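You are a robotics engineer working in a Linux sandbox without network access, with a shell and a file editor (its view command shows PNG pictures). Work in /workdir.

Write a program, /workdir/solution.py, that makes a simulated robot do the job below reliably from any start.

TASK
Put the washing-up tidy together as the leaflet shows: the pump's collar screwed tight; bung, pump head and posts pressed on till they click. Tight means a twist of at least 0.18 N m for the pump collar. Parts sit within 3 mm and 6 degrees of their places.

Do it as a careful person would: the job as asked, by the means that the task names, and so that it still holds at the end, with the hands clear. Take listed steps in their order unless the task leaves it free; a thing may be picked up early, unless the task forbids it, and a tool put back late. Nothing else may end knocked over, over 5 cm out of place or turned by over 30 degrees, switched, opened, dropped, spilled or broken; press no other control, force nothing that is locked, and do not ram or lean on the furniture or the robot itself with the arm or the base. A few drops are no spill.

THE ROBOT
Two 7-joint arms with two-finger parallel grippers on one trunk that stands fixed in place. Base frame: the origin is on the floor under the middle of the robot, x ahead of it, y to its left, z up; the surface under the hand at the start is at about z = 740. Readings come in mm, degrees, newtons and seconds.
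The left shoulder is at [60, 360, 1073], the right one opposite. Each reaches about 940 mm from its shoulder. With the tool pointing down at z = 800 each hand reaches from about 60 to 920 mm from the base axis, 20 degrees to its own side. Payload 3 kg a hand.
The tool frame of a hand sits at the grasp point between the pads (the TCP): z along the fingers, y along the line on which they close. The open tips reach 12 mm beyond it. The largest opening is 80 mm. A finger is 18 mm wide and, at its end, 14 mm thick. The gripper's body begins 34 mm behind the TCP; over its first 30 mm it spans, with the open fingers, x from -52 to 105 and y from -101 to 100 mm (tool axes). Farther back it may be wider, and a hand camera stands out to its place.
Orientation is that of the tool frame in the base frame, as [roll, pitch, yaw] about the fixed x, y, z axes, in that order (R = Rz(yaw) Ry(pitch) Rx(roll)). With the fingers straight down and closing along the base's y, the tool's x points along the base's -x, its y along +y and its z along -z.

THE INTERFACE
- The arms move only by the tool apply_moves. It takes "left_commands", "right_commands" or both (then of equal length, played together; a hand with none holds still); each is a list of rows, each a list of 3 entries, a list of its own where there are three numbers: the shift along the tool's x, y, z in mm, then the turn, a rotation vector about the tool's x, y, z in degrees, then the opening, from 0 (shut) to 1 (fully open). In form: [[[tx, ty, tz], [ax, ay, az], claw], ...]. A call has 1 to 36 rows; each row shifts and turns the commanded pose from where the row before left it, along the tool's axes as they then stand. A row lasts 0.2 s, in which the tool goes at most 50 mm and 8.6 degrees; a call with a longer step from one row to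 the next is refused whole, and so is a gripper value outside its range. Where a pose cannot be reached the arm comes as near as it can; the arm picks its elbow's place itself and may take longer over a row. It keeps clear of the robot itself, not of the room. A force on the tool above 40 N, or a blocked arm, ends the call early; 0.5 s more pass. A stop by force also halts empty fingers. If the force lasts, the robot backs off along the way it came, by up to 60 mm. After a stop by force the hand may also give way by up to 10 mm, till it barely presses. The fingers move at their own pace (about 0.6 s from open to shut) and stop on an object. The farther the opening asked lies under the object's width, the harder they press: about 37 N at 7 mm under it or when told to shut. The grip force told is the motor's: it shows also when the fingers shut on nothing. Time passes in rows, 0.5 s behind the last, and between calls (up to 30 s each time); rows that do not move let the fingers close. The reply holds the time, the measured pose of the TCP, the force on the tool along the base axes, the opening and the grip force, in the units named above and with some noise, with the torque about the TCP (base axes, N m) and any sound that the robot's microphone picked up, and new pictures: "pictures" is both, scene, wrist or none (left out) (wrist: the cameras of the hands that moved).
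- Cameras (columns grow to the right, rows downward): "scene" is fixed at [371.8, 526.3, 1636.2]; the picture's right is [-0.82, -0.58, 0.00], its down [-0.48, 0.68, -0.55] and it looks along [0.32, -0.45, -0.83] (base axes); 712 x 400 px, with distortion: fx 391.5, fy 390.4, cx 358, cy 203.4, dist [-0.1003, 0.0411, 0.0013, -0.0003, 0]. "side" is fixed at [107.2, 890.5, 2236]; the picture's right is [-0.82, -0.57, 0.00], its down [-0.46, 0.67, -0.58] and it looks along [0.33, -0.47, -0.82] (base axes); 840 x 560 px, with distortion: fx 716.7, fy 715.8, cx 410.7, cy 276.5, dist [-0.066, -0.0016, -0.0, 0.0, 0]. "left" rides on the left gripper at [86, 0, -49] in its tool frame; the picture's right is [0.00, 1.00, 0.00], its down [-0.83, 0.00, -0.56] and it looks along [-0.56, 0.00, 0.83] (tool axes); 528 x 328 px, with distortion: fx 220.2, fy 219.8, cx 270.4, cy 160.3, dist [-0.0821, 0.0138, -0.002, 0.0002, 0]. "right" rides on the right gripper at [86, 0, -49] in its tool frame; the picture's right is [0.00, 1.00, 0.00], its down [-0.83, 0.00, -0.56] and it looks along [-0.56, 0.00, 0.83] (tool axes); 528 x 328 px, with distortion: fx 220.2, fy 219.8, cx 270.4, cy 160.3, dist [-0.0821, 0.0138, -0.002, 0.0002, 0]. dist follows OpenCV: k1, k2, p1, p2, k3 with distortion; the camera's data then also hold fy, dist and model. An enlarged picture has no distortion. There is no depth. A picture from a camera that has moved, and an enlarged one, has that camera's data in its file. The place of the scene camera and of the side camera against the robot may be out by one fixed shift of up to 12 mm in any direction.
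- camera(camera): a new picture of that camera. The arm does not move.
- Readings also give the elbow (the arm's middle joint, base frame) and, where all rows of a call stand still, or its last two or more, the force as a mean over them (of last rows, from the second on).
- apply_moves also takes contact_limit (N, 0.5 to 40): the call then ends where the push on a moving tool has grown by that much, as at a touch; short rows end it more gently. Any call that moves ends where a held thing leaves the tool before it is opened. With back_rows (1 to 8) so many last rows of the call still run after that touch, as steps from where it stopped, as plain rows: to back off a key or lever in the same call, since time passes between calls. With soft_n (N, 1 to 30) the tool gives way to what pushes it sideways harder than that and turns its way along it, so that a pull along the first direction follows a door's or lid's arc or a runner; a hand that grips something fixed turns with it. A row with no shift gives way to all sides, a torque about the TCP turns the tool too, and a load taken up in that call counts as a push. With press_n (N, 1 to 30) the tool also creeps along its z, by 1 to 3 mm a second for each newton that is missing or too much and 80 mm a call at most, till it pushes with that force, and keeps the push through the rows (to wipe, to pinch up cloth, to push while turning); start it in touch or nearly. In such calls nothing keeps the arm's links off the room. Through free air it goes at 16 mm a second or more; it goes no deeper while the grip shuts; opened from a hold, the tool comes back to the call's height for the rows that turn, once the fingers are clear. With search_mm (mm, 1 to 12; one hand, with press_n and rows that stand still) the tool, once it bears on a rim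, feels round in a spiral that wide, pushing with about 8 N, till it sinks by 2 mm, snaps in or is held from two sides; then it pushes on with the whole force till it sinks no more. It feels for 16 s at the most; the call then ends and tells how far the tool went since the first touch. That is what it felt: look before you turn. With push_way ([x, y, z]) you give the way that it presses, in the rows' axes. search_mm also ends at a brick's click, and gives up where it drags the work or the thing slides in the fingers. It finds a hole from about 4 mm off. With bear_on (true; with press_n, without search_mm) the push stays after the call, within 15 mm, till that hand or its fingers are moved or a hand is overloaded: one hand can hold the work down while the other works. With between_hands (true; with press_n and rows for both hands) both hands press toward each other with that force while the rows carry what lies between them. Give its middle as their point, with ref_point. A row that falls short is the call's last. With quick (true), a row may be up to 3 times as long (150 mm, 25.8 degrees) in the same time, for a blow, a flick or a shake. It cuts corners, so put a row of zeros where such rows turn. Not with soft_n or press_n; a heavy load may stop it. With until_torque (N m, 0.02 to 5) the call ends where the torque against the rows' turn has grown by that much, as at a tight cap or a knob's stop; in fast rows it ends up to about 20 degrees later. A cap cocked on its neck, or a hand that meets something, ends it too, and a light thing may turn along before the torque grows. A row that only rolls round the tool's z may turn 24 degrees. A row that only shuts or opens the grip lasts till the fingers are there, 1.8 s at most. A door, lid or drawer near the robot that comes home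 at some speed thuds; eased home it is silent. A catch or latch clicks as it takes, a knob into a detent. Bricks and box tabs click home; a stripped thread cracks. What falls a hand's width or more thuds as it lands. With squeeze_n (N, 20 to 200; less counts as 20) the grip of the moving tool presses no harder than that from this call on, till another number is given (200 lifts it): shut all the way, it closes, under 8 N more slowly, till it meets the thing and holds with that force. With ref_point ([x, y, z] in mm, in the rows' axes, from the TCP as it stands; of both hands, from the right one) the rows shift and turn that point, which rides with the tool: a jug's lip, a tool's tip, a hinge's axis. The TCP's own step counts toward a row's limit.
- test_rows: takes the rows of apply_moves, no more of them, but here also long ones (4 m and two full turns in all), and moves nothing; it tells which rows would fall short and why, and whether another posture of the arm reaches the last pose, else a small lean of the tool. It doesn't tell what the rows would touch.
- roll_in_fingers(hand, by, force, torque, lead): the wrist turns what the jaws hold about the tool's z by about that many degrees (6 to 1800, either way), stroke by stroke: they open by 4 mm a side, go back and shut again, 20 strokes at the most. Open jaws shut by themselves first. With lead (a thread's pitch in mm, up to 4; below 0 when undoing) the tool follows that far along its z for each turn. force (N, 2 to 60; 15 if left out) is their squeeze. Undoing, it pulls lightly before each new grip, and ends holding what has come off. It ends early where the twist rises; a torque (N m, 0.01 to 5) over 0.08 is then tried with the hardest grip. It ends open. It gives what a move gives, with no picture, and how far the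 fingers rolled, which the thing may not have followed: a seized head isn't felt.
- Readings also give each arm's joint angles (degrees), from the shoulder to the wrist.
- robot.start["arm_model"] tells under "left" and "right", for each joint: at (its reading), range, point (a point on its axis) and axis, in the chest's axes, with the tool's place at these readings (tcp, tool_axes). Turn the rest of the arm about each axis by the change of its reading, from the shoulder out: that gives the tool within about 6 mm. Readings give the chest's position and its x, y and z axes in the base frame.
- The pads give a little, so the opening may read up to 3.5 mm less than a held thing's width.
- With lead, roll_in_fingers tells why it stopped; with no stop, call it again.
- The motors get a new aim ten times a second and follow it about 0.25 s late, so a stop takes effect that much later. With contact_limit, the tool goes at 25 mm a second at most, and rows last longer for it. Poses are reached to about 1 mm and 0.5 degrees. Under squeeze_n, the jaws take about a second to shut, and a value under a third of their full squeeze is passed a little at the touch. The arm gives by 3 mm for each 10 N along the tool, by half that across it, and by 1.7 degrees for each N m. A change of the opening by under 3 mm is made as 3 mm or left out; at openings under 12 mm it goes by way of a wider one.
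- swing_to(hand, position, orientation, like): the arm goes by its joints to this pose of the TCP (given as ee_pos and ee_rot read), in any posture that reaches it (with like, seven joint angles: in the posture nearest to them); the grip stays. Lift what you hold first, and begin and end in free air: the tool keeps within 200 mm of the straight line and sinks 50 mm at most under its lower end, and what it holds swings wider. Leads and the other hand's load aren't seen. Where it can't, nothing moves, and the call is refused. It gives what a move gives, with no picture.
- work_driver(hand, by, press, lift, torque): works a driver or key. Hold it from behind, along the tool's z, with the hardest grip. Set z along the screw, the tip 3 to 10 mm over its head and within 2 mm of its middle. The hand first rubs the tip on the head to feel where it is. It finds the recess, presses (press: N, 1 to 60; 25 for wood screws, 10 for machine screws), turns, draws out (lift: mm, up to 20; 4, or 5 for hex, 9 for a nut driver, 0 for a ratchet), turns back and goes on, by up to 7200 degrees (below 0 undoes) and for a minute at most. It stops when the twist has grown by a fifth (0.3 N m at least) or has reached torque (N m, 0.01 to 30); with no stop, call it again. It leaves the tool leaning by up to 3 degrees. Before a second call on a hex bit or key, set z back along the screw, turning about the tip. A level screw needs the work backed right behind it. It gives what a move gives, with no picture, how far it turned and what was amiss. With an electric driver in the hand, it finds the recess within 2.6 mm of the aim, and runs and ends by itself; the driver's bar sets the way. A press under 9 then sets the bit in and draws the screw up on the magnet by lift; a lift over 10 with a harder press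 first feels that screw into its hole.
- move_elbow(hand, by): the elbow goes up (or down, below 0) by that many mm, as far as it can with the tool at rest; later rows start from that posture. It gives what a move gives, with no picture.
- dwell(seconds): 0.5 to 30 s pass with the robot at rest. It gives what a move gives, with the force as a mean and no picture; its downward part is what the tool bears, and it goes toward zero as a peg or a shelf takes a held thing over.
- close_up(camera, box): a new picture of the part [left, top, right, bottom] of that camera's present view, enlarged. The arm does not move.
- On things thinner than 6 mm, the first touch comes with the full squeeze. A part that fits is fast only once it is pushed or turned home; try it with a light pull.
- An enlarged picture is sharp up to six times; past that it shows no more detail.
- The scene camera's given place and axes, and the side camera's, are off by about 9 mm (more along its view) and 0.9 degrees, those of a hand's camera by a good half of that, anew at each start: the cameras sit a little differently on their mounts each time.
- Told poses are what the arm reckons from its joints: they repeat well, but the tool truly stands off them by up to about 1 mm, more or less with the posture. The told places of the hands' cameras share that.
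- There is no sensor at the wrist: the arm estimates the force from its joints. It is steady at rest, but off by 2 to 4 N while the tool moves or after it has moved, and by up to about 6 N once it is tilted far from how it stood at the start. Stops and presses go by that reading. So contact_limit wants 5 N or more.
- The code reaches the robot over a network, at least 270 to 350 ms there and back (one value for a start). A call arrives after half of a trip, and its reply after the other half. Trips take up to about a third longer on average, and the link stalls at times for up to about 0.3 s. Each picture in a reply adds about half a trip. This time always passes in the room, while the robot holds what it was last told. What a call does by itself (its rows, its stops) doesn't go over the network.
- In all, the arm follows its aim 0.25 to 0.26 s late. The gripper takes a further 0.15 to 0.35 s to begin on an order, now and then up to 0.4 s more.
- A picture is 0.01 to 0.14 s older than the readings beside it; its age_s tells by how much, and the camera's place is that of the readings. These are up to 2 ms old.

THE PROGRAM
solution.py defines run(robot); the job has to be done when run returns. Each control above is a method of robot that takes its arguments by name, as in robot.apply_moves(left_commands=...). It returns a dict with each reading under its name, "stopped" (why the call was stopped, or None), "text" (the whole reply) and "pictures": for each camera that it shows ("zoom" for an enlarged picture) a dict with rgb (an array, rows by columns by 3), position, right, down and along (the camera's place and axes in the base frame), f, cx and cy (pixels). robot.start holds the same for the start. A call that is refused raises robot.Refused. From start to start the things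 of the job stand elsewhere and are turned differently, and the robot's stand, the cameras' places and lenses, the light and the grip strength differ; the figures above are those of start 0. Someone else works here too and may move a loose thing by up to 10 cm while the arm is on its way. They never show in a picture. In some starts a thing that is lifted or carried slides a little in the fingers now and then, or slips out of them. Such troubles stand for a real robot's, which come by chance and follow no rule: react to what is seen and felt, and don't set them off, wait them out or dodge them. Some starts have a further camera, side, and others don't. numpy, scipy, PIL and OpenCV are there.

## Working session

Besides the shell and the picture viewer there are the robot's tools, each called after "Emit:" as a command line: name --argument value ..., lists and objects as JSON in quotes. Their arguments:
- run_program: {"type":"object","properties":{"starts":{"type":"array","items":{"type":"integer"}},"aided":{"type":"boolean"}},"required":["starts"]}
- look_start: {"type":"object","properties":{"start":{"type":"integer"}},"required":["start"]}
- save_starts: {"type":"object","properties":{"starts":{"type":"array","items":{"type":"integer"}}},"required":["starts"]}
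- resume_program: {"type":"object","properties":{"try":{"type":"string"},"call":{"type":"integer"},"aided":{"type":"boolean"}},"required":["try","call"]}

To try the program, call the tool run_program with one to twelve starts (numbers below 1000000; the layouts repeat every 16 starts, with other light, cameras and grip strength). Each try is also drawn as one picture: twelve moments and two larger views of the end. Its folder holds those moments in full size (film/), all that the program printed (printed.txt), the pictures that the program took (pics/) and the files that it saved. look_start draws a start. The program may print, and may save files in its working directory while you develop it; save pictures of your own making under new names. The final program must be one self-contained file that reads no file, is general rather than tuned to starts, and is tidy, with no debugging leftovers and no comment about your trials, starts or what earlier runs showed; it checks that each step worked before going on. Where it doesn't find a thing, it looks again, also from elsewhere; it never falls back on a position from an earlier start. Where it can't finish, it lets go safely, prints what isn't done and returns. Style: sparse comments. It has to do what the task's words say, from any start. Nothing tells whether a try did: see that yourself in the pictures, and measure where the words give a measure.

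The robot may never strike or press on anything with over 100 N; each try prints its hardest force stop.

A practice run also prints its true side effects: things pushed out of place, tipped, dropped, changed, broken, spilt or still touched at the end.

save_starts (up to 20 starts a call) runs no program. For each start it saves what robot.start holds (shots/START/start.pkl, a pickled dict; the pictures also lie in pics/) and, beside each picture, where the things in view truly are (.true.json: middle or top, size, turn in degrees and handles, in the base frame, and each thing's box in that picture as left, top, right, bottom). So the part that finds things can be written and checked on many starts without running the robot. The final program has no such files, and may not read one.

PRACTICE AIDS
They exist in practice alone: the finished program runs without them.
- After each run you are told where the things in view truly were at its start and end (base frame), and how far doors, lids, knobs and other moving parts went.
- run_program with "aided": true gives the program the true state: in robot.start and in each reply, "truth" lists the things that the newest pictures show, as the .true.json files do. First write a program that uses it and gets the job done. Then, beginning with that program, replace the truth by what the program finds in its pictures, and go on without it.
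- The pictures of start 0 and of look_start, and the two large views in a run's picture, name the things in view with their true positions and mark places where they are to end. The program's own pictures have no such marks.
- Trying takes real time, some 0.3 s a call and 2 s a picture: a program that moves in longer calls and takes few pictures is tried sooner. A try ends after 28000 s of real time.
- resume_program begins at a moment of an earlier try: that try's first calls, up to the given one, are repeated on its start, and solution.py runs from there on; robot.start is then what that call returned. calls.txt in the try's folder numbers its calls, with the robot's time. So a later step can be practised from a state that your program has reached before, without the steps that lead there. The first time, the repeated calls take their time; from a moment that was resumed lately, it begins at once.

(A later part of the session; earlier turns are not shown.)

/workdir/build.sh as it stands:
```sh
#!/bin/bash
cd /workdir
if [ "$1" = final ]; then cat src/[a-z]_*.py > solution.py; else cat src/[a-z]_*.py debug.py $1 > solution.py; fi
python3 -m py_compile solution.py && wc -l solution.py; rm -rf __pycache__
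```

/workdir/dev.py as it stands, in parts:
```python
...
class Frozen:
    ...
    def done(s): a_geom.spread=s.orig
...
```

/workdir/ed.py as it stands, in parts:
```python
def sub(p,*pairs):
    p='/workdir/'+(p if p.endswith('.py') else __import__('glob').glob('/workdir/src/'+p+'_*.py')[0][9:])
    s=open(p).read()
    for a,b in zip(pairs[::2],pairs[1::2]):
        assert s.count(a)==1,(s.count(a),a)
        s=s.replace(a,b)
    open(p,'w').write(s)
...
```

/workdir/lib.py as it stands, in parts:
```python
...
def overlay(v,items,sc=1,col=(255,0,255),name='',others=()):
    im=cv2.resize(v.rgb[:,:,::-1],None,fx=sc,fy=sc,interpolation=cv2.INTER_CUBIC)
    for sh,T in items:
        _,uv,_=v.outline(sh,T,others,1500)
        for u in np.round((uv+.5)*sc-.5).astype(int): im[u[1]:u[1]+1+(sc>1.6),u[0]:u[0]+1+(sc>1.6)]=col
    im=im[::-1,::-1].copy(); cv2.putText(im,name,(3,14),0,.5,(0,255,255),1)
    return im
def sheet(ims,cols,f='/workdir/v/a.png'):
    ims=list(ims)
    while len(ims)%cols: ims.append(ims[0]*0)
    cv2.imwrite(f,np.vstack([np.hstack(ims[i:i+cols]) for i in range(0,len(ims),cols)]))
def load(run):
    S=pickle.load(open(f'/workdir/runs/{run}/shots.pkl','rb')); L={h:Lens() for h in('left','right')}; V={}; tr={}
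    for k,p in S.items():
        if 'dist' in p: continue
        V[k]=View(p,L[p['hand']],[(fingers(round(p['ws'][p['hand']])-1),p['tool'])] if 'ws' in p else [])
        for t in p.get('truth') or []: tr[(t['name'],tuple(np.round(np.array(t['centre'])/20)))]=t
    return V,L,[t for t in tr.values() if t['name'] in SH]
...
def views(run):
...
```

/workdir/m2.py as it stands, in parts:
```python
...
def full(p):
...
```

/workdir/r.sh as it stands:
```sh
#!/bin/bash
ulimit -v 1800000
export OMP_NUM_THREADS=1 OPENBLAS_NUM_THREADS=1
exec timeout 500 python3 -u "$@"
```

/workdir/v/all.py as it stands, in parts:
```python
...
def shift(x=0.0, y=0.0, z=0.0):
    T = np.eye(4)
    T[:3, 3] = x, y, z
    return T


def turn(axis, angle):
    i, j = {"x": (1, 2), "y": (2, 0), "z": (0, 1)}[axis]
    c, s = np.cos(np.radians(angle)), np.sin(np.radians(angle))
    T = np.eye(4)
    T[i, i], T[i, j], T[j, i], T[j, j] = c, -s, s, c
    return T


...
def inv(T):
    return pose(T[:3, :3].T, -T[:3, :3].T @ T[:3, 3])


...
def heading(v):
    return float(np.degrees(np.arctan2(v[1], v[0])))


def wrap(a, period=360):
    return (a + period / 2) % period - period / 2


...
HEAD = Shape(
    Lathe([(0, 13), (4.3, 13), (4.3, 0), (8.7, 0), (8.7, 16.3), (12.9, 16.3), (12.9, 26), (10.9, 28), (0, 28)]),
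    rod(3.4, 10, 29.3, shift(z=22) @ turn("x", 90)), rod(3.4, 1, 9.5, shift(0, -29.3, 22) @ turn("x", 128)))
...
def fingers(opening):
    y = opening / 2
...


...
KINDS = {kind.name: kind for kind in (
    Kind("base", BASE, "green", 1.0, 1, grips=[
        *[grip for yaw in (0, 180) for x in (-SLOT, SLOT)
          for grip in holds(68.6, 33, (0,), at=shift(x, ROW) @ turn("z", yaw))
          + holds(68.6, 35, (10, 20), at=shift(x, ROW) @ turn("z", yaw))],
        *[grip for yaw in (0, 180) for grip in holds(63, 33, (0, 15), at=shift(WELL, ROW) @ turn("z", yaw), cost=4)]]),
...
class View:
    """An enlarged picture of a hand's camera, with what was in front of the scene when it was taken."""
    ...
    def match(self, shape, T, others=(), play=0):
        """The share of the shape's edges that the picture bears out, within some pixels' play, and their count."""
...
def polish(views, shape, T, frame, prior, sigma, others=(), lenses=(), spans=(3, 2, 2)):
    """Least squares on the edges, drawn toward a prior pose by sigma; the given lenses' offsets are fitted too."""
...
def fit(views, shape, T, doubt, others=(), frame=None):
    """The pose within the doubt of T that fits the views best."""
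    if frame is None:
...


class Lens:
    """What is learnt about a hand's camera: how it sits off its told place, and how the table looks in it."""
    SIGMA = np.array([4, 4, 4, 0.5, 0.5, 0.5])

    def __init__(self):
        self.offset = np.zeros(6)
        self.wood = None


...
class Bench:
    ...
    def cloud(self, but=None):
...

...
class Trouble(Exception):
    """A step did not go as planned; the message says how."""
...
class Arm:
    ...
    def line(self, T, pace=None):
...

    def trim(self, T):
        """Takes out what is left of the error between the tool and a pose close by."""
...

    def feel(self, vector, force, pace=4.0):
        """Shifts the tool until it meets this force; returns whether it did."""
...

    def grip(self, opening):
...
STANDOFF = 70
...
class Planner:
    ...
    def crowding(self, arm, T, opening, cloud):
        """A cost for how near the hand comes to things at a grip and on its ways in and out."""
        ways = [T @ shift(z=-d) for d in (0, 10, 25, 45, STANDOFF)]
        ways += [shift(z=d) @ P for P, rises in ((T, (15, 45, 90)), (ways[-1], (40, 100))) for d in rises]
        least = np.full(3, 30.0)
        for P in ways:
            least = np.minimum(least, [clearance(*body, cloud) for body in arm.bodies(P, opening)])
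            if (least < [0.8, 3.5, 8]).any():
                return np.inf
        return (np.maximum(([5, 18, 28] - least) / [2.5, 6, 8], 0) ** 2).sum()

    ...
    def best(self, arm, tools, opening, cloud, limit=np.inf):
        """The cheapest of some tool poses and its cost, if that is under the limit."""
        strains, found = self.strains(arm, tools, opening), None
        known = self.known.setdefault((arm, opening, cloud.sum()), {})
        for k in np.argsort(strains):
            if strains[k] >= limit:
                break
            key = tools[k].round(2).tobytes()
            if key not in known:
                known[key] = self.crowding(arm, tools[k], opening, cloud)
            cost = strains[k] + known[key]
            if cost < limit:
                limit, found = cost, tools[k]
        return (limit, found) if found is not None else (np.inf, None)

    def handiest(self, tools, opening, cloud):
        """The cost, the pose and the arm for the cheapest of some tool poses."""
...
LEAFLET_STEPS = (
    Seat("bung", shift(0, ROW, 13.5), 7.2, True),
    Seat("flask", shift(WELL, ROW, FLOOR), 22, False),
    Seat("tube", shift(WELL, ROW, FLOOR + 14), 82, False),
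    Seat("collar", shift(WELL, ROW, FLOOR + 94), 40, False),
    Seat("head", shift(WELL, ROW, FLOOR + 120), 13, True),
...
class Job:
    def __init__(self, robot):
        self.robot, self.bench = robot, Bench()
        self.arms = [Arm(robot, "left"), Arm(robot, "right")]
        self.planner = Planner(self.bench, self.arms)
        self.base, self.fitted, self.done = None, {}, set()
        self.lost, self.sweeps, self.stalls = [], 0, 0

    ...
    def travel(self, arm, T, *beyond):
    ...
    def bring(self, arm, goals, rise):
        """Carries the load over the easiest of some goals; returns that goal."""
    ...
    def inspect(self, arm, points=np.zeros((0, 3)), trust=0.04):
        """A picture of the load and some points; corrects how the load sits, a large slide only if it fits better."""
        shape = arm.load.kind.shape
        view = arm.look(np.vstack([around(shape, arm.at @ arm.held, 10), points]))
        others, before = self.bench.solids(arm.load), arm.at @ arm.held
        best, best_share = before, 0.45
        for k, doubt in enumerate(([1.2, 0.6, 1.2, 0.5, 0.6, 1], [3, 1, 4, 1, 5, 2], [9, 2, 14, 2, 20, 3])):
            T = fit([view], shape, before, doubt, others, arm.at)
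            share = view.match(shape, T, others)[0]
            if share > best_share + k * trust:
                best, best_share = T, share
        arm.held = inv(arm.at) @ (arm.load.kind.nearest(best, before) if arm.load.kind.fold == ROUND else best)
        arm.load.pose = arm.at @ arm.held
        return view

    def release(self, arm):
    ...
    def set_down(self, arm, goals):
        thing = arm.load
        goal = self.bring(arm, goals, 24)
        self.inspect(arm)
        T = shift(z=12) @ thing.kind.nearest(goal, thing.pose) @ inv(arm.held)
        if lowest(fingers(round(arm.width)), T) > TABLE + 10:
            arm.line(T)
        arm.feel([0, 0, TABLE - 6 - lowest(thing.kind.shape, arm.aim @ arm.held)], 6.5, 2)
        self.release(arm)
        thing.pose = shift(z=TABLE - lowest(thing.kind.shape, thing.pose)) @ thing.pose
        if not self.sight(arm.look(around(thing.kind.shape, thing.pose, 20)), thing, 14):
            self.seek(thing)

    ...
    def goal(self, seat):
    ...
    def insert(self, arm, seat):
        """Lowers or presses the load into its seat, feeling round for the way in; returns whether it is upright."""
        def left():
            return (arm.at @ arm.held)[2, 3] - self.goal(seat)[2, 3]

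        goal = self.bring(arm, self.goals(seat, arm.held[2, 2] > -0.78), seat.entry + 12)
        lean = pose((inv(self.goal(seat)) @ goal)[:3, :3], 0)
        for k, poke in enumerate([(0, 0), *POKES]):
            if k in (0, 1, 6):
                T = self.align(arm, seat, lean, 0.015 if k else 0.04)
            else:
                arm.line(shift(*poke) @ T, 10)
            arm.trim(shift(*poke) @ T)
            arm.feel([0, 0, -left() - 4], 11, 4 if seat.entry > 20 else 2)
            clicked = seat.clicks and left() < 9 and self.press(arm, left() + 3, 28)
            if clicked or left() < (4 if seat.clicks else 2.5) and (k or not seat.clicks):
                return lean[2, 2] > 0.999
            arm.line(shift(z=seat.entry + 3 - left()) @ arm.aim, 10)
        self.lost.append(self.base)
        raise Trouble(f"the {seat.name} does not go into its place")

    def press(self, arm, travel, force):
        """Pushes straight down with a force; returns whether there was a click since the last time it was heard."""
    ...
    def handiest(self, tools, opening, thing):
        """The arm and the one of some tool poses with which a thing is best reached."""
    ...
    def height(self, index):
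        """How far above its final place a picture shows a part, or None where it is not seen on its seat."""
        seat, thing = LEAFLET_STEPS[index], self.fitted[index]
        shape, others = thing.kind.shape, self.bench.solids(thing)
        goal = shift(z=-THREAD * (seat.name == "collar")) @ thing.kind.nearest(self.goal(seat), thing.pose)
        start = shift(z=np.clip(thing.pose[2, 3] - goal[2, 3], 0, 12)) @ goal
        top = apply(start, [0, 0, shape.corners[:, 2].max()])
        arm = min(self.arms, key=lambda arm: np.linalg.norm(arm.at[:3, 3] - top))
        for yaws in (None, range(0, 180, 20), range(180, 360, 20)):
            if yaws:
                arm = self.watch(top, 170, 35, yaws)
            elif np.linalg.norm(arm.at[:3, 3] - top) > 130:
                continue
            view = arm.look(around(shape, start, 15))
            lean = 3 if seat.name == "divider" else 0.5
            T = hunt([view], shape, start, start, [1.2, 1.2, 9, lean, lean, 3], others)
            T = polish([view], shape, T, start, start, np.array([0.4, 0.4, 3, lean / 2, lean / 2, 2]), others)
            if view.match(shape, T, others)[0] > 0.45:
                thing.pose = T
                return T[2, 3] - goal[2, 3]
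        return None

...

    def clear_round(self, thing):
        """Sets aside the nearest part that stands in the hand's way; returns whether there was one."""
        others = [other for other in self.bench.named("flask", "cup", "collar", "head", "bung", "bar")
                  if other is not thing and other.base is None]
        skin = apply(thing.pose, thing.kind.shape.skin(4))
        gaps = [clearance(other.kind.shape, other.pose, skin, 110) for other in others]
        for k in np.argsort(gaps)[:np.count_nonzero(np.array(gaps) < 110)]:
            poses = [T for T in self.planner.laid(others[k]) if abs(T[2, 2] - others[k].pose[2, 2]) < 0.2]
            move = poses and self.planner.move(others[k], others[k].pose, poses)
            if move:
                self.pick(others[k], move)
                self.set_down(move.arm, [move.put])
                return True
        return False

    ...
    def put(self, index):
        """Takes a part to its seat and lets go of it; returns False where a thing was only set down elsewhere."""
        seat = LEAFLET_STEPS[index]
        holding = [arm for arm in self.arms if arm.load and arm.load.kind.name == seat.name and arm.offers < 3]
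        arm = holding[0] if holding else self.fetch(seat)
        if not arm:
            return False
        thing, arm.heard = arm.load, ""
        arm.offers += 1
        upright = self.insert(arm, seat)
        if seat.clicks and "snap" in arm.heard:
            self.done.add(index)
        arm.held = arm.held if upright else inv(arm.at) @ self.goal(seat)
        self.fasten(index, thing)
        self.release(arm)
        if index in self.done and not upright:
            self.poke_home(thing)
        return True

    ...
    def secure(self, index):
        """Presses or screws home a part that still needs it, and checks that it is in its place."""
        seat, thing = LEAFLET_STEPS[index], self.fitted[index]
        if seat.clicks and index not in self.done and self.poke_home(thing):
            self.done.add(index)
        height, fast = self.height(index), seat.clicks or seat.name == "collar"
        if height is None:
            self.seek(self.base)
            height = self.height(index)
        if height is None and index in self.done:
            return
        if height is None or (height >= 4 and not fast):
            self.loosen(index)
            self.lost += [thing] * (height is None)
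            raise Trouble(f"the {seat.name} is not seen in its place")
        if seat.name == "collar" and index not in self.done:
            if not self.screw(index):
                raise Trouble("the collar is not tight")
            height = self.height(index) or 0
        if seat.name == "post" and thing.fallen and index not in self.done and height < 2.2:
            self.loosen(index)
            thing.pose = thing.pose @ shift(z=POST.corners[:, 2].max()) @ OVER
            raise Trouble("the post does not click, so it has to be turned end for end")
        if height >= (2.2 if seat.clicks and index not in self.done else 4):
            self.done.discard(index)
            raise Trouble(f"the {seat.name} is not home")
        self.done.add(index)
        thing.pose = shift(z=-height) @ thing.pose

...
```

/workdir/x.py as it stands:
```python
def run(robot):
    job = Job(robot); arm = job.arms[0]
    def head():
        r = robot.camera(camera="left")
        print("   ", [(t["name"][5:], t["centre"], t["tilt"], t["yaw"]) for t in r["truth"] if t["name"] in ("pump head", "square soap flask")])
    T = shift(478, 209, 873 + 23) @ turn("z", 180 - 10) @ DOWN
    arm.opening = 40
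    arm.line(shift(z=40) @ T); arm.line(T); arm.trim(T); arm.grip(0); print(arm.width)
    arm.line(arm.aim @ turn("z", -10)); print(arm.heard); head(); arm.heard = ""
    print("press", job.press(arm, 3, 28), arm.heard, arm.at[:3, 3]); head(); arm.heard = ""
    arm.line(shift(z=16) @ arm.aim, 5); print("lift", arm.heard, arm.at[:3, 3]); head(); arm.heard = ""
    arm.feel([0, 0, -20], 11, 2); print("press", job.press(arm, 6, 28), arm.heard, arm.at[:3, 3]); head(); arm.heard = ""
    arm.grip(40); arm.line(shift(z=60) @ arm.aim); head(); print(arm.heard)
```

Emit:
resume_program --try "034_start31" --call 336 --aided true

```text
start 31: the program crashed; ended at 677 s after 1 calls; force stops 0; side effects: none; picture: runs/036_start31/film.png
truly, at the start (base frame, mm): tidy base middle [596.0, 146.0, 758.0], turned -71.0 degrees; square soap flask middle [742.0, 485.0, 793.0], turned -102.0 degrees; pump tube middle [727.0, 386.0, 809.0], turned -102.0 degrees; sponge divider middle [609.0, -203.0, 777.0], turned -100.0 degrees; sponge divider middle [595.0, -282.0, 777.0], turned -100.0 degrees; brush holder middle [677.0, -54.0, 779.0], turned -86.0 degrees; bamboo bar middle [521.0, -229.0, 758.0], turned -100.0 degrees; pump collar middle [677.0, 499.0, 754.0], turned -153.0 degrees; pump head middle [611.0, 455.0, 759.0], turned -102.0 degrees; drain bung middle [627.0, 412.0, 754.0], turned -170.0 degrees; rail post middle [706.0, -291.0, 827.0], turned -100.0 degrees; rail post middle [696.0, -345.0, 827.0], turned -100.0 degrees; rail insert middle [617.0, -245.0, 749.0], turned -100.0 degrees; tidy leaflet middle [915.0, -75.0, 873.0], turned -90.0 degrees; pump insert middle [663.0, 450.0, 785.0], turned -102.0 degrees
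truly, at the end (base frame, mm): tidy base middle [490.0, 121.0, 758.0], turned -90.0 degrees; square soap flask middle [478.0, 209.0, 801.0], turned -91.0 degrees; pump tube middle [478.0, 209.0, 827.0], turned 117.0 degrees; sponge divider middle [609.0, -203.0, 777.0], turned -100.0 degrees; sponge divider middle [595.0, -282.0, 777.0], turned -100.0 degrees; brush holder middle [677.0, -54.0, 779.0], turned -86.0 degrees; bamboo bar middle [521.0, -229.0, 758.0], turned -100.0 degrees; pump collar middle [478.0, 209.0, 847.0], turned -146.0 degrees; pump head middle [465.0, 211.0, 887.0], turned -99.0 degrees; drain bung middle [478.0, 121.0, 767.0], turned -177.0 degrees; rail post middle [706.0, -291.0, 827.0], turned -100.0 degrees; rail post middle [696.0, -345.0, 827.0], turned -100.0 degrees; pump insert middle [663.0, 450.0, 785.0], turned -102.0 degrees
Traceback (most recent call last):
  File "solution.py", line 2060, in run
    arm.line(shift(z=40) @ T); arm.line(T); arm.trim(T); arm.grip(0); print(arm.width)
    ~~~~~~~~^^^^^^^^^^^^^^^^^
  File "solution.py", line 1147, in line
    self.follow([a, b], pace)
    ~~~~~~~~~~~^^^^^^^^^^^^^^
  File "solution.py", line 1142, in follow
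    raise Trouble(f"the {self.name} arm fell short of its aim")
<run_path>.Trouble: the left arm fell short of its aim
```

```bash
cd /workdir && sed -i 's/turn("z", 180 - 10) @ DOWN/turn("z", -10) @ DOWN/' x.py && cat src/[a-z]_*.py x.py > solution.py
```

```text
(no output)
```

Emit:
resume_program --try "034_start31" --call 336 --aided true

```text
start 31: the program ran to its end; ended at 701 s after 20 calls; force stops 0; side effects: none; picture: runs/037_start31/film.png
truly, at the start (base frame, mm): tidy base middle [596.0, 146.0, 758.0], turned -71.0 degrees; square soap flask middle [742.0, 485.0, 793.0], turned -102.0 degrees; pump tube middle [727.0, 386.0, 809.0], turned -102.0 degrees; sponge divider middle [609.0, -203.0, 777.0], turned -100.0 degrees; sponge divider middle [595.0, -282.0, 777.0], turned -100.0 degrees; brush holder middle [677.0, -54.0, 779.0], turned -86.0 degrees; bamboo bar middle [521.0, -229.0, 758.0], turned -100.0 degrees; pump collar middle [677.0, 499.0, 754.0], turned -153.0 degrees; pump head middle [611.0, 455.0, 759.0], turned -102.0 degrees; drain bung middle [627.0, 412.0, 754.0], turned -170.0 degrees; rail post middle [706.0, -291.0, 827.0], turned -100.0 degrees; rail post middle [696.0, -345.0, 827.0], turned -100.0 degrees; rail insert middle [617.0, -245.0, 749.0], turned -100.0 degrees; tidy leaflet middle [915.0, -75.0, 873.0], turned -90.0 degrees; pump insert middle [663.0, 450.0, 785.0], turned -102.0 degrees
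truly, at the end (base frame, mm): tidy base middle [490.0, 121.0, 758.0], turned -90.0 degrees; square soap flask middle [478.0, 209.0, 801.0], turned -89.0 degrees; pump tube middle [478.0, 209.0, 827.0], turned 119.0 degrees; sponge divider middle [609.0, -203.0, 777.0], turned -100.0 degrees; sponge divider middle [595.0, -282.0, 777.0], turned -100.0 degrees; brush holder middle [677.0, -54.0, 779.0], turned -86.0 degrees; bamboo bar middle [521.0, -229.0, 758.0], turned -100.0 degrees; pump collar middle [478.0, 209.0, 847.0], turned -144.0 degrees; pump head middle [465.0, 209.0, 887.0], turned -91.0 degrees; drain bung middle [478.0, 120.0, 767.0], turned -177.0 degrees; rail post middle [706.0, -291.0, 827.0], turned -100.0 degrees; rail post middle [696.0, -345.0, 827.0], turned -100.0 degrees; pump insert middle [663.0, 450.0, 785.0], turned -102.0 degrees
24.7
pop
    [('e soap flask', [478.0, 209.0, 801.0], 0, -88.0), ('head', [465.0, 209.0, 887.0], 0, -91.0)]
press True snap [478.  208.7 896.2]
    [('e soap flask', [478.0, 209.0, 801.0], 0, -89.0), ('head', [465.0, 209.0, 887.0], 0, -91.0)]
lift  [477.9 208.9 912.7]
    [('e soap flask', [478.0, 209.0, 818.0], 0, -89.0), ('head', [465.0, 209.0, 904.0], 0, -91.0)]
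press False  [479.5 208.9 894.1]
    [('e soap flask', [478.0, 209.0, 801.0], 0, -89.0), ('head', [466.0, 209.0, 887.0], 0, -91.0)]
    [('e soap flask', [478.0, 209.0, 801.0], 0, -89.0), ('head', [465.0, 209.0, 887.0], 0, -91.0)]
```

```bash
cd /workdir && sed -n 296,303p src/g_job.py; grep -n -B4 -A7 TROUBLE runs/034_start30/log.txt | grep -v '~ apply' | sed 's/  */ /g' | cut -c1-190 | head -70
```

```text
    def goal(self, seat):
        T = self.base.pose @ seat.place
        if seat.name in HOSTS:
            host, height = HOSTS[seat.name]
            T[:2, 3] = apply(self.bench.named(host)[0].pose, [0, 0, height])[:2]
        return T

61- 123 206 refit bung 0.00/0.00 moved [-2.7 0.2 2.1 -0.3 -1.7 0.2]
62- 123 206 sight = False bung<648.0 324.9 755.1 t83.6 y-177.7> truth-est [26.5 65.3 0.4] tilt 96 dyaw 2.7 
63- 123 206 seek bung<648.0 324.9 755.1 t83.6 y-177.7>
64- 129 216 search = (0.99 <687.2 417.6 755.1 t83.2 y89.4>) bung 
65: 129 216 TROUBLE the bung was not where it had been seen
66- 129 216 fit_part 0
67- 129 216 fetch bung
68- 129 216 fitting = (Move(9.7 left w25 <700.9 416.7 759.5 t0.3 y44.4> -> <438.9 -158.6 750.1 t83.5 y60.0>) False) [4s]
69- 129 216 pick bung<687.2 417.6 755.1 t83.2 y89.4> Move(9.7 left w25 <700.9 416.7 759.5 t0.3 y44.4> -> <438.9 -158.6 750.1 t83.5 y60.0>)
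70- 132 229 refit bung 0.29/0.34 moved [ 1.7 0. 0. -0. -5.3 0.6]
71- 132 229 refit bung 0.16/0.33 moved [-4.4 2. -0.9 6. 9. -1.5]
72- 132 229 sight = False bung<687.2 417.6 755.1 t83.2 y89.4> truth-est [-0.1 1.6 -0.6] tilt 96 dyaw -6.4 
73- 132 229 seek bung<687.2 417.6 755.1 t83.2 y89.4>
74- 138 240 search = (0.77 <687.6 422.2 755.1 t83.3 y76.3>) bung 
75: 138 240 TROUBLE the bung was not where it had been seen
76- 138 240 fit_part 0
77- 138 240 fetch bung
78- 138 240 fitting = (Move(6.9 left w27 <700.7 418.6 759.5 t0.2 y46.3> -> <438.9 -158.6 750.1 t83.5 y60.0>) False) [4s]
79- 138 240 pick bung<687.6 422.2 755.1 t83.3 y76.3> Move(6.9 left w27 <700.7 418.6 759.5 t0.2 y46.3> -> <438.9 -158.6 750.1 t83.5 y60.0>)
80- 141 253 refit bung 0.40/0.32 moved [-1.3 0. 0.4 -0. 2.4 -0.3]
81- 141 253 refit bung 0.42/0.31 moved [-1.3 -0.1 0.4 -0.8 2.9 -0.3]
82- 141 253 sight = True bung<687.6 422.2 755.1 t83.3 y76.3> truth-est [-0.1 -0.1 -0.6] tilt 96 dyaw 6.7 
--
210- 317 662 refit head 0.00/0.00 moved [ 0.1 -0. 0. 0. 0. -0.4]
211- 317 662 sight = False head<686.0 411.1 745.0 t0.0 y-88.4> truth-est [74. 4.3 -6. ] tilt 76 dyaw -163.6 
212- 317 662 seek head<686.0 411.1 745.0 t0.0 y-88.4>
213- 323 671 search = (1.02 <728.7 409.7 753.4 t75.5 y109.9>) head [2s]
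214: 323 671 TROUBLE the head was not where it had been seen
215- 323 671 fit_part 4
216- 323 671 fetch head
217- 323 671 fitting = (Move(8.2 left w17 <729.0 410.5 761.8 t25.5 y-124.4> -> <563.5 152.9 752.7 t80.0 y34.5>) False) [3s]
218- 323 671 pick head<728.7 409.7 753.4 t75.5 y109.9> Move(8.2 left w17 <729.0 410.5 761.8 t25.5 y-124.4> -> <563.5 152.9 752.7 t80.0 y34.5>)
219- 326 680 refit head 0.76/0.71 moved [-0. 0.1 -0.4 -0.4 -0.1 0.2]
220- 326 680 sight = True head<728.4 409.3 753.4 t75.3 y110.0> truth-est [0.3 0.1 0.1] tilt 76 dyaw -2.0 
--
237- 348 723 refit head 0.23/0.31 moved [ 4. 0.1 2.4 1. -3.9 -4.1]
238- 348 723 sight = False head<564.3 152.1 752.8 t80.1 y32.2> truth-est [ 0.9 -1. -0.8] tilt 90 dyaw 26.8 
239- 348 723 seek head<564.3 152.1 752.8 t80.1 y32.2>
240- 356 740 search = (1.03 <565.0 151.4 753.2 t86.6 y47.7>) head 
241: 356 740 TROUBLE the head was not where it had been seen
242- 356 740 fit_part 4
243- 356 740 fetch head
244- 356 740 fitting = (Move(19.2 right w17 <567.4 150.4 761.1 t26.8 y-33.2> -> <443.0 -31.2 873.0 t0.0 y0.1>) True) 
245- 356 740 pick head<565.0 151.4 753.2 t86.6 y47.7> Move(19.2 right w17 <567.4 150.4 761.1 t26.8 y-33.2> -> <443.0 -31.2 873.0 t0.0 y0.1>)
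246- 361 754 refit head 0.65/0.36 moved [ 0.4 0.3 1.8 0.6 1.9 -2. ]
247- 361 754 sight = True head<566.8 150.8 753.0 t88.7 y53.5> truth-est [-1.2 0.3 0.1] tilt 90 dyaw 5.5 
--
254- 372 777 bring = <443.0 -31.2 873.0 t0.0 y0.1> 
255- 373 777 inspect = v79 head<443.7 -30.8 897.5 t1.1 y0.3> held [ 0.7 0.5 -0.5 -0.5 1.1 0.3] m 0.71 truth-est [-1. -0.3 -0.6] tilt 1 dyaw -0.3 
256- 373 777 refit tube 0.00/0.00 moved [ 0. 0. 0. -0. 0. -0.]
257- 373 777 sight = False tube<442.8 -31.1 767.0 t0.1 y-134.9> truth-est [-0.9 0.1 0. ] tilt 0 dyaw 0.9 
258: 373 777 TROUBLE the tube is not where it was
259- 373 777 seek base<530.1 -19.5 740.0 t0.0 y0.1>
260- 382 798 search = (1.06 <529.8 -19.0 740.0 t0.0 y0.1>) base [3s]
261- 382 798 fit_part 4
262- 382 798 insert right head
263- 382 798 bring right (<442.6 -30.6 873.0 t0.0 y0.1>) 25
264- 387 815 bring = <442.6 -30.6 873.0 t0.0 y0.1> 
265- 388 815 inspect = v82 head<442.8 -30.6 897.1 t0.1 y-0.1> held [ 0.8 0.4 -0.3 -0.4 1.1 0.3] m 0.74 truth-est [-0.8 -0.5 -0.2] tilt 1 dyaw 0.1 
```

```bash
cd /workdir && grep -n -B4 -A7 TROUBLE runs/034_start48/log.txt | sed 's/  */ /g' | cut -c1-260 | head -60
```

```text
236- 359 727 test_rows right hand would fall short: row 16, 17, 18, 19, 20, 21, 22, 23, 24, 25 (row 16: joint 7 at its end (1 is at the shoulder); short by 22.0 mm and 23.0 degrees; another posture of the arm reaches the last pose)
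237- 362 737 swing [-65.9, -31.3, 43.6, 136.5, 22.9, 69.2, -35.4] [-6.2, -22.6, -9.3, 137.6, -3.8, 64.6, -13.0]
238- 362 737 ~ swing [ 470.4 -480. 1100.3] F [-0.8, -1.0, 0.2] T 0.04 w 26.4 
239- 363 737 test_rows right hand would fall short: row 16, 17, 18, 19, 20, 21, 22, 23, 24, 25 (row 16: joint 7 at its end (1 is at the shoulder); short by 44.0 mm and 23.0 degrees; another posture of the arm reaches the last pose)
240: 363 737 TROUBLE the right arm cannot get to [ 664. -271. 865.]
241- 363 737 fit_part 6
242- 363 737 fetch divider
243- 363 737 fitting = (Move(18.9 right w62 <717.7 -268.3 801.0 t39.0 y-98.6> -> <476.5 -103.5 753.0 t0.0 y89.7>) True) 
244- 363 737 pick divider<716.1 -278.6 745.0 t0.0 y-98.6> Move(18.9 right w62 <717.7 -268.3 801.0 t39.0 y-98.6> -> <476.5 -103.5 753.0 t0.0 y89.7>)
245- 366 744 refit divider 0.89/0.95 moved [ 1. 2.1 0. -0. -0. 0. ]
246- 366 744 sight = True divider<718.1 -279.9 745.0 t0.0 y-98.5> truth-est [-0.1 0.9 0.6] tilt 0 dyaw 0.5 
247- 368 748 ~ apply 9 [ 720.6 -251.4 822.5] F [-1.2, 1.0, 1.4] T 0.27 w 76.0 
--
345- 481 949 fetch = right 
346- 481 949 insert right bar
347- 481 949 bring right (<530.9 -79.1 903.0 t0.0 y-90.3>) 26.50
348- 483 951 ~ apply [645.6 -62.6 836.3] F [0.3, 0.2, 1.7] T -0.11 w 0.0 stopped in row 5 (right hand): the held thing left the tool; the comma
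349: 483 951 TROUBLE the bar slipped out of the fingers
350- 483 951 seek bar<683.9 -46.2 822.1 t1.1 y-156.5>
351- 489 959 search = (1.27 <704.6 -46.4 740.7 t0.4 y8.0>) bar [2s]
352- 489 959 fit_part 10
353- 489 959 fetch bar
354- 489 959 fitting = (Move(1.7 right w18 <663.1 -52.3 754.7 t0.4 y-172.0> -> <530.9 -79.1 903.0 t0.0 y89.7>) True) 
355- 489 959 pick bar<704.6 -46.4 740.7 t0.4 y8.0> Move(1.7 right w18 <663.1 -52.3 754.7 t0.4 y-172.0> -> <530.9 -79.1 903.0 t0.0 y89.7>)
356- 492 966 refit bar 0.94/0.71 moved [ 0.4 0.1 -0. -0. 0. 0. ]
357- 492 966 sight = True bar<705.1 -46.3 740.7 t0.4 y8.1> truth-est [-0.1 -0.7 -0.7] tilt 0 dyaw -0.1 
358- 494 970 ~ apply 9 [663.7 -51.3 782.6] F [-1.3, -0.8, 1.2] T 0.04 w 31.6 
359- 499 977 ~ apply 9 [663.3 -52.1 754.4] F [0.3, -1.2, 0.9] T -0.05 w 31.6 
360- 501 981 ~ apply [664. -52.1 775.9] F [0.3, -1.6, 1.3] T -0.19 w 0.0 stopped in row 7 (right hand): the held thing left the tool; the comma
361: 501 981 TROUBLE the bar slipped out of the fingers
362- 501 981 seek bar<705.8 -46.2 762.2 t0.3 y8.0>
363- 507 990 search = (1.26 <704.6 -44.9 740.6 t0.8 y7.8>) bar [2s]
364- 507 990 fit_part 10
365- 507 990 fetch bar
366- 507 990 fitting = (Move(1.7 right w18 <663.0 -50.5 754.4 t0.8 y-172.2> -> <530.9 -79.1 903.0 t0.0 y89.7>) True) 
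367- 507 990 pick bar<704.6 -44.9 740.6 t0.8 y7.8> Move(1.7 right w18 <663.0 -50.5 754.4 t0.8 y-172.2> -> <530.9 -79.1 903.0 t0.0 y89.7>)
368- 510 996 refit bar 0.95/0.72 moved [-0.5 -0. -0. -0. 0. -0. ]
```

```bash
cd /workdir && cat ed.py lib.py && cat > e1.py <<'EOF'
from ed import *
sub('c', '''class Lens:
''', '''def swivel(view, shape, T, others):
    """The pose, turned about its own z, where that fits a picture clearly better."""
    best = max((T @ turn("z", yaw) for yaw in range(-60, 61, 2)), key=lambda P: view.match(shape, P, others, 1)[0])
    best = polish([view], shape, best, best, best, np.array([0.5, 0.5, 0.5, 0.3, 0.3, 4]), others)
    return best if view.match(shape, best, others)[0] > view.match(shape, T, others)[0] + 0.03 else T


class Lens:
''')
sub('f', '''        least = np.full(3, 30.0)
''', '''        least, limits = np.full(3, 30.0), np.array([0.8, 3.5, 8]) * (0.6 if arm.load else 1)
''', '''            if (least < [0.8, 3.5, 8]).any():''', '''            if (least < limits).any():''',
'''(arm, opening, cloud.sum())''', '''(arm, arm.load, opening, cloud.sum())''')
sub('g', '''            T = fit([view], shape, before, doubt, others, arm.at)
''', '''            T = fit([view], shape, before, doubt, others, arm.at)
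            T = swivel(view, shape, T, others) if shape is HEAD else T
''', '''self.bring(arm, goals, 24)''', '''self.bring(arm, goals, 32)''',
'''seat.entry + 12)''', '''seat.entry + 24)''',
'''lean / 2, lean / 2, 2]), others)
''', '''lean / 2, lean / 2, 2]), others)
            T = swivel(view, shape, T, others) if shape is HEAD else T
''',
'''self.lost, self.sweeps, self.stalls = [], 0, 0''', '''self.lost, self.sweeps, self.stalls, self.turns = [], 0, 0, 0''',
'''    def clear_round(self, thing):''', '''    def straighten(self, index, skew):
        """Turns the head on its stem, which may undo its click, and presses it on again."""
        head = self.fitted[index]
        tools = head.pose @ np.array([grip for grip, width, _ in head.kind.grips if width > 20])
        arm, T = self.handiest(tools, 40, head)
        arm.opening, arm.heard = 40, ""
        self.travel(arm, T @ shift(z=-STANDOFF), T)
        self.turns += 1
        self.done.discard(index)
        try:
            if not arm.feel(STANDOFF * T[:3, 2], 9):
                arm.trim(T)
                arm.grip(0)
                arm.line(head.pose @ turn("z", -skew) @ inv(head.pose) @ T)
                if self.press(arm, 3, 28):
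                    self.done.add(index)
        finally:
            self.release(arm)

    def clear_round(self, thing):''',
'''        if index in self.done and not upright:
''', '''        if "pop" in arm.heard:
            self.done -= {index, *(k for k, other in enumerate(LEAFLET_STEPS) if other.name in ("head", "post"))}
        if index in self.done and not upright:
''',
'''        if seat.name == "post" and thing.fallen''', '''        skew = heading((inv(self.goal(seat)) @ thing.pose)[:, 0])
        if seat.name == "head" and abs(skew) > 2.5 + self.turns:
            self.straighten(index, skew)
            raise Trouble("the spout was turned aside")
        if seat.name == "post" and thing.fallen''')
EOF
./r.sh e1.py && ./build.sh && cat > t2.py <<'EOF'
from lib import *
import time
rng=np.random.default_rng(1)
for d in sorted(glob.glob('runs/0[23]*/views.pkl')):
    f=open(d,'rb'); n=0; last=None; out=[]
    while True:
        try: v=pickle.load(f)
        except Exception: break
        n+=1
        heads=[T for k,T in v['things'] if k=='head']
        tr=[t for t in v['truth'] if t['name']=='pump head']
        if not heads or not tr: continue
        held=v['load']=='head'
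        if not held and last!='head': last=v['load']; continue
        last=v['load']
        pic=dict(v['pic'],rgb=cv2.imdecode(v['jpg'],1)); lens=Lens(); lens.offset=v['offset']; lens.wood=v['wood']
        view=View(pic,lens,[(fingers(round(v['width'])),v['at'])])
        T=v['at']@v['held'] if held else heads[0]
        if T[2,2]<0.98: continue
        others=[(KINDS[k].shape,P) for k,P in v['things'] if k!='head']
        res=[]
        for a in (0,4,-9,20,-35):
            t0=time.time(); P=fit([view],HEAD,T@turn('z',a),[1.2,.6,1.2,.5,.6,1],others,v['at']); P=swivel(view,HEAD,P,others)
            res.append('%5.1f/%.2f'%(wrap(tr[0]['yaw']-heading(P[:,0])),view.match(HEAD,P,others)[0]))
        print(d[5:16],n,'held' if held else 'seat','%5.1f'%wrap(tr[0]['yaw']-heading(T[:,0])),'|',*res,'%.1fs'%(time.time()-t0))
EOF
./r.sh t2.py
```

```text
def sub(p,*pairs):
    p='/workdir/'+(p if p.endswith('.py') else __import__('glob').glob('/workdir/src/'+p+'_*.py')[0][9:])
    s=open(p).read()
    for a,b in zip(pairs[::2],pairs[1::2]):
        assert s.count(a)==1,(s.count(a),a)
        s=s.replace(a,b)
    open(p,'w').write(s)
def between(p,a,b,new):
    p='/workdir/'+(p if p.endswith('.py') else __import__('glob').glob('/workdir/src/'+p+'_*.py')[0][9:])
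    s=open(p).read(); assert s.count(a)==1,(s.count(a),a); i=s.index(a); j=s.index(b,i) if b else len(s)
    open(p,'w').write(s[:i]+new+s[j:])
import glob,pickle,json,time,os
os.environ['OMP_NUM_THREADS']='1'
exec(compile(''.join(open(f).read() for f in sorted(glob.glob('/workdir/src/[a-z]_*.py'))),'/workdir/v/all.py','exec'))
open('/workdir/v/all.py','w').write(''.join(open(f).read() for f in sorted(glob.glob('/workdir/src/[a-z]_*.py'))))
np.set_printoptions(suppress=True,precision=2,linewidth=200)
SH={'tidy base':BASE,'square soap flask':FLASK,'pump tube':TUBE,'sponge divider':DIVIDER,'brush holder':CUP,'bamboo bar':BAR,'pump collar':COLLAR,'pump head':HEAD,'drain bung':BUNG,'rail post':POST,'pump insert':PUMP_TRAY,'rail insert':RAIL_TRAY,'tidy leaflet':LEAFLET}
def overlay(v,items,sc=1,col=(255,0,255),name='',others=()):
    im=cv2.resize(v.rgb[:,:,::-1],None,fx=sc,fy=sc,interpolation=cv2.INTER_CUBIC)
    for sh,T in items:
        _,uv,_=v.outline(sh,T,others,1500)
        for u in np.round((uv+.5)*sc-.5).astype(int): im[u[1]:u[1]+1+(sc>1.6),u[0]:u[0]+1+(sc>1.6)]=col
    im=im[::-1,::-1].copy(); cv2.putText(im,name,(3,14),0,.5,(0,255,255),1)
    return im
def sheet(ims,cols,f='/workdir/v/a.png'):
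    ims=list(ims)
    while len(ims)%cols: ims.append(ims[0]*0)
    cv2.imwrite(f,np.vstack([np.hstack(ims[i:i+cols]) for i in range(0,len(ims),cols)]))
def load(run):
    S=pickle.load(open(f'/workdir/runs/{run}/shots.pkl','rb')); L={h:Lens() for h in('left','right')}; V={}; tr={}
    for k,p in S.items():
        if 'dist' in p: continue
        V[k]=View(p,L[p['hand']],[(fingers(round(p['ws'][p['hand']])-1),p['tool'])] if 'ws' in p else [])
        for t in p.get('truth') or []: tr[(t['name'],tuple(np.round(np.array(t['centre'])/20)))]=t
    return V,L,[t for t in tr.values() if t['name'] in SH]
def truepose(t,tilt=None):
    sh=SH[t['name']]; T=turn('z',t['yaw']); mid=sh.middle.copy()
    if t['name']=='pump head': mid=np.array([0,-13,14])
    if t['name']=='tidy leaflet': mid=np.array([0,0,133])
    if tilt is not None: T=T@tilt
    return shift(*(np.array(t['centre'])-T[:3,:3]@mid))@T
NM={'tidy base':'base','square soap flask':'flask','pump tube':'tube','sponge divider':'divider','brush holder':'cup','bamboo bar':'bar','pump collar':'collar','pump head':'head','drain bung':'bung','rail post':'post','pump insert':'pump tray','rail insert':'rail tray','tidy leaflet':'leaflet'}
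def views(run):
    out={}; f=open(glob.glob(f'/workdir/runs/{run}*')[0]+'/views.pkl','rb'); L={h:Lens() for h in('left','right')}
    while True:
        try: d=pickle.load(f)
        except EOFError: break
        d['pic']['rgb']=cv2.imdecode(d['jpg'],1); v=View(d['pic'],L[d['hand']],[(fingers(round(d['width'])),d['at'])]); v.d=d; v.n=len(out)+1; out[v.n]=v
        L[d['hand']].offset=d['offset']
        if d['wood'] is not None: L[d['hand']].wood=d['wood']
    return out,L
MN={v:k for k,v in NM.items()}
2181 solution.py
022_start20 67 held  -0.0 |   0.0/0.74   0.2/0.69  -0.6/0.73   0.3/0.77  -0.6/0.74 0.3s
022_start20 68 seat   0.0 |  -0.2/0.80  -0.3/0.81  -0.4/0.81  -0.3/0.81  -0.4/0.81 0.3s
022_start21 83 held   0.5 |   0.5/0.80 -35.1/0.79 -46.7/0.77 -19.6/0.74  75.5/0.78 0.3s
022_start21 84 seat   0.7 |   0.6/0.78   0.4/0.79  -0.0/0.76   0.4/0.79  -0.0/0.76 0.3s
022_start23 66 held  -0.3 |  -0.2/0.70  -0.2/0.69   0.5/0.65  -0.2/0.70   0.5/0.66 0.3s
022_start23 67 seat   0.2 |   0.2/0.82   0.3/0.82   1.4/0.71   0.3/0.82   1.4/0.71 0.3s
022_start25 66 held  -0.2 |  -0.4/0.71  -0.4/0.70  -0.9/0.68  -0.4/0.69  -0.9/0.69 0.3s
022_start25 67 seat   0.6 |   0.4/0.82   0.4/0.81   0.3/0.82   0.4/0.82   0.3/0.82 0.3s
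025_start27 167 held   0.2 |   0.2/0.73   0.2/0.74  -0.7/0.60   0.2/0.74  -0.7/0.60 0.2s
025_start27 168 seat   0.2 |   0.2/0.77   0.3/0.77  -0.3/0.77   0.3/0.77  -0.1/0.77 0.2s
025_start27 173 held   0.6 |   0.4/0.84   0.3/0.83  -0.2/0.80   0.3/0.83  -0.2/0.80 0.3s
025_start27 174 seat  -3.6 |  56.5/0.12  53.0/0.12  55.9/0.13  37.3/0.07  82.7/0.17 0.2s
025_start27 175 held  -0.1 |  -0.2/0.81  -0.2/0.80  -0.8/0.75  -0.2/0.80  -0.8/0.75 0.2s
025_start27 176 seat  -0.1 |  -0.2/0.81  -0.2/0.81  -0.1/0.81  -0.2/0.81  -0.1/0.81 0.2s
025_start27 178 held   0.8 | -35.5/0.82 -39.4/0.80 -30.8/0.81 -35.8/0.80  91.7/0.80 0.3s
025_start27 179 seat   0.7 |   0.4/0.80   0.6/0.75  -0.4/0.78  -0.5/0.77  -0.4/0.78 0.3s
033_start29 64 held   0.8 |   0.5/0.71   1.1/0.65  -0.1/0.68   1.1/0.67  -0.1/0.67 0.3s
033_start29 65 seat  -0.1 |  -0.3/0.80  -0.4/0.79  -0.5/0.79  -0.4/0.79   0.7/0.69 0.3s
034_start28 65 held   0.6 |   0.8/0.66   1.1/0.67   1.3/0.67   1.0/0.67  -0.5/0.66 0.3s
034_start28 66 seat   0.9 |   0.5/0.73  -0.3/0.78  -0.2/0.78   0.8/0.67  -0.3/0.78 0.3s
034_start30 79 held   0.0 |  -0.2/0.57  -3.9/0.31  -1.0/0.45  -0.0/0.66  -0.9/0.40 0.3s
034_start30 80 seat -143.3 | -143.6/0.20 -148.1/0.17 -133.4/0.20 -163.7/0.16 -122.4/0.22 0.2s
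034_start30 82 held   0.0 |   0.1/0.74   0.1/0.73  -0.6/0.73   0.1/0.73  -0.6/0.72 0.3s
034_start30 83 seat   2.0 |   0.1/0.78  -0.1/0.78  -0.2/0.77  -0.1/0.78  -0.2/0.77 0.3s
034_start31 67 held -10.0 |  -0.2/0.70  -0.2/0.70  -0.7/0.70  -0.4/0.69  -1.3/0.66 0.2s
034_start31 68 seat  -9.0 |   0.6/0.84   0.7/0.84   0.2/0.84   0.7/0.84   0.3/0.84 0.3s
034_start48 65 held   0.3 |   0.4/0.65   0.5/0.65  -0.7/0.62   0.1/0.67  -0.7/0.62 0.3s
034_start48 66 seat   0.9 |   0.7/0.86   0.7/0.86   0.5/0.85   0.7/0.86   0.5/0.85 0.3s
034_start53 61 held  -0.6 |  -0.4/0.58 -44.0/0.57 -51.7/0.59 -44.6/0.58  84.1/0.57 0.3s
034_start53 62 seat   0.3 |   0.3/0.77   0.3/0.77   0.4/0.76   0.3/0.77   0.4/0.76 0.3s
034_start54 64 held   0.5 |   0.6/0.75   0.3/0.75   1.2/0.69   0.3/0.75   1.2/0.68 0.3s
034_start54 65 seat   0.6 |   0.3/0.86   0.4/0.85  -0.0/0.83   0.1/0.84  -0.0/0.83 0.3s
```

```bash
cd /workdir && cat > t3.py <<'EOF'
from lib import *
ims=[]
for run,n in (('022_start21',83),('025_start27',178),('034_start53',61),('034_start30',79)):
    V,L=views(run); v=V[n]; v.lens.offset=v.d['offset']; ims.append(overlay(v,[(HEAD,v.d['at']@v.d['held'])],1.5,name=f'{run} {n}'))
sheet(ims,2)
EOF
./r.sh t3.py
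```

```text
(no output)
```

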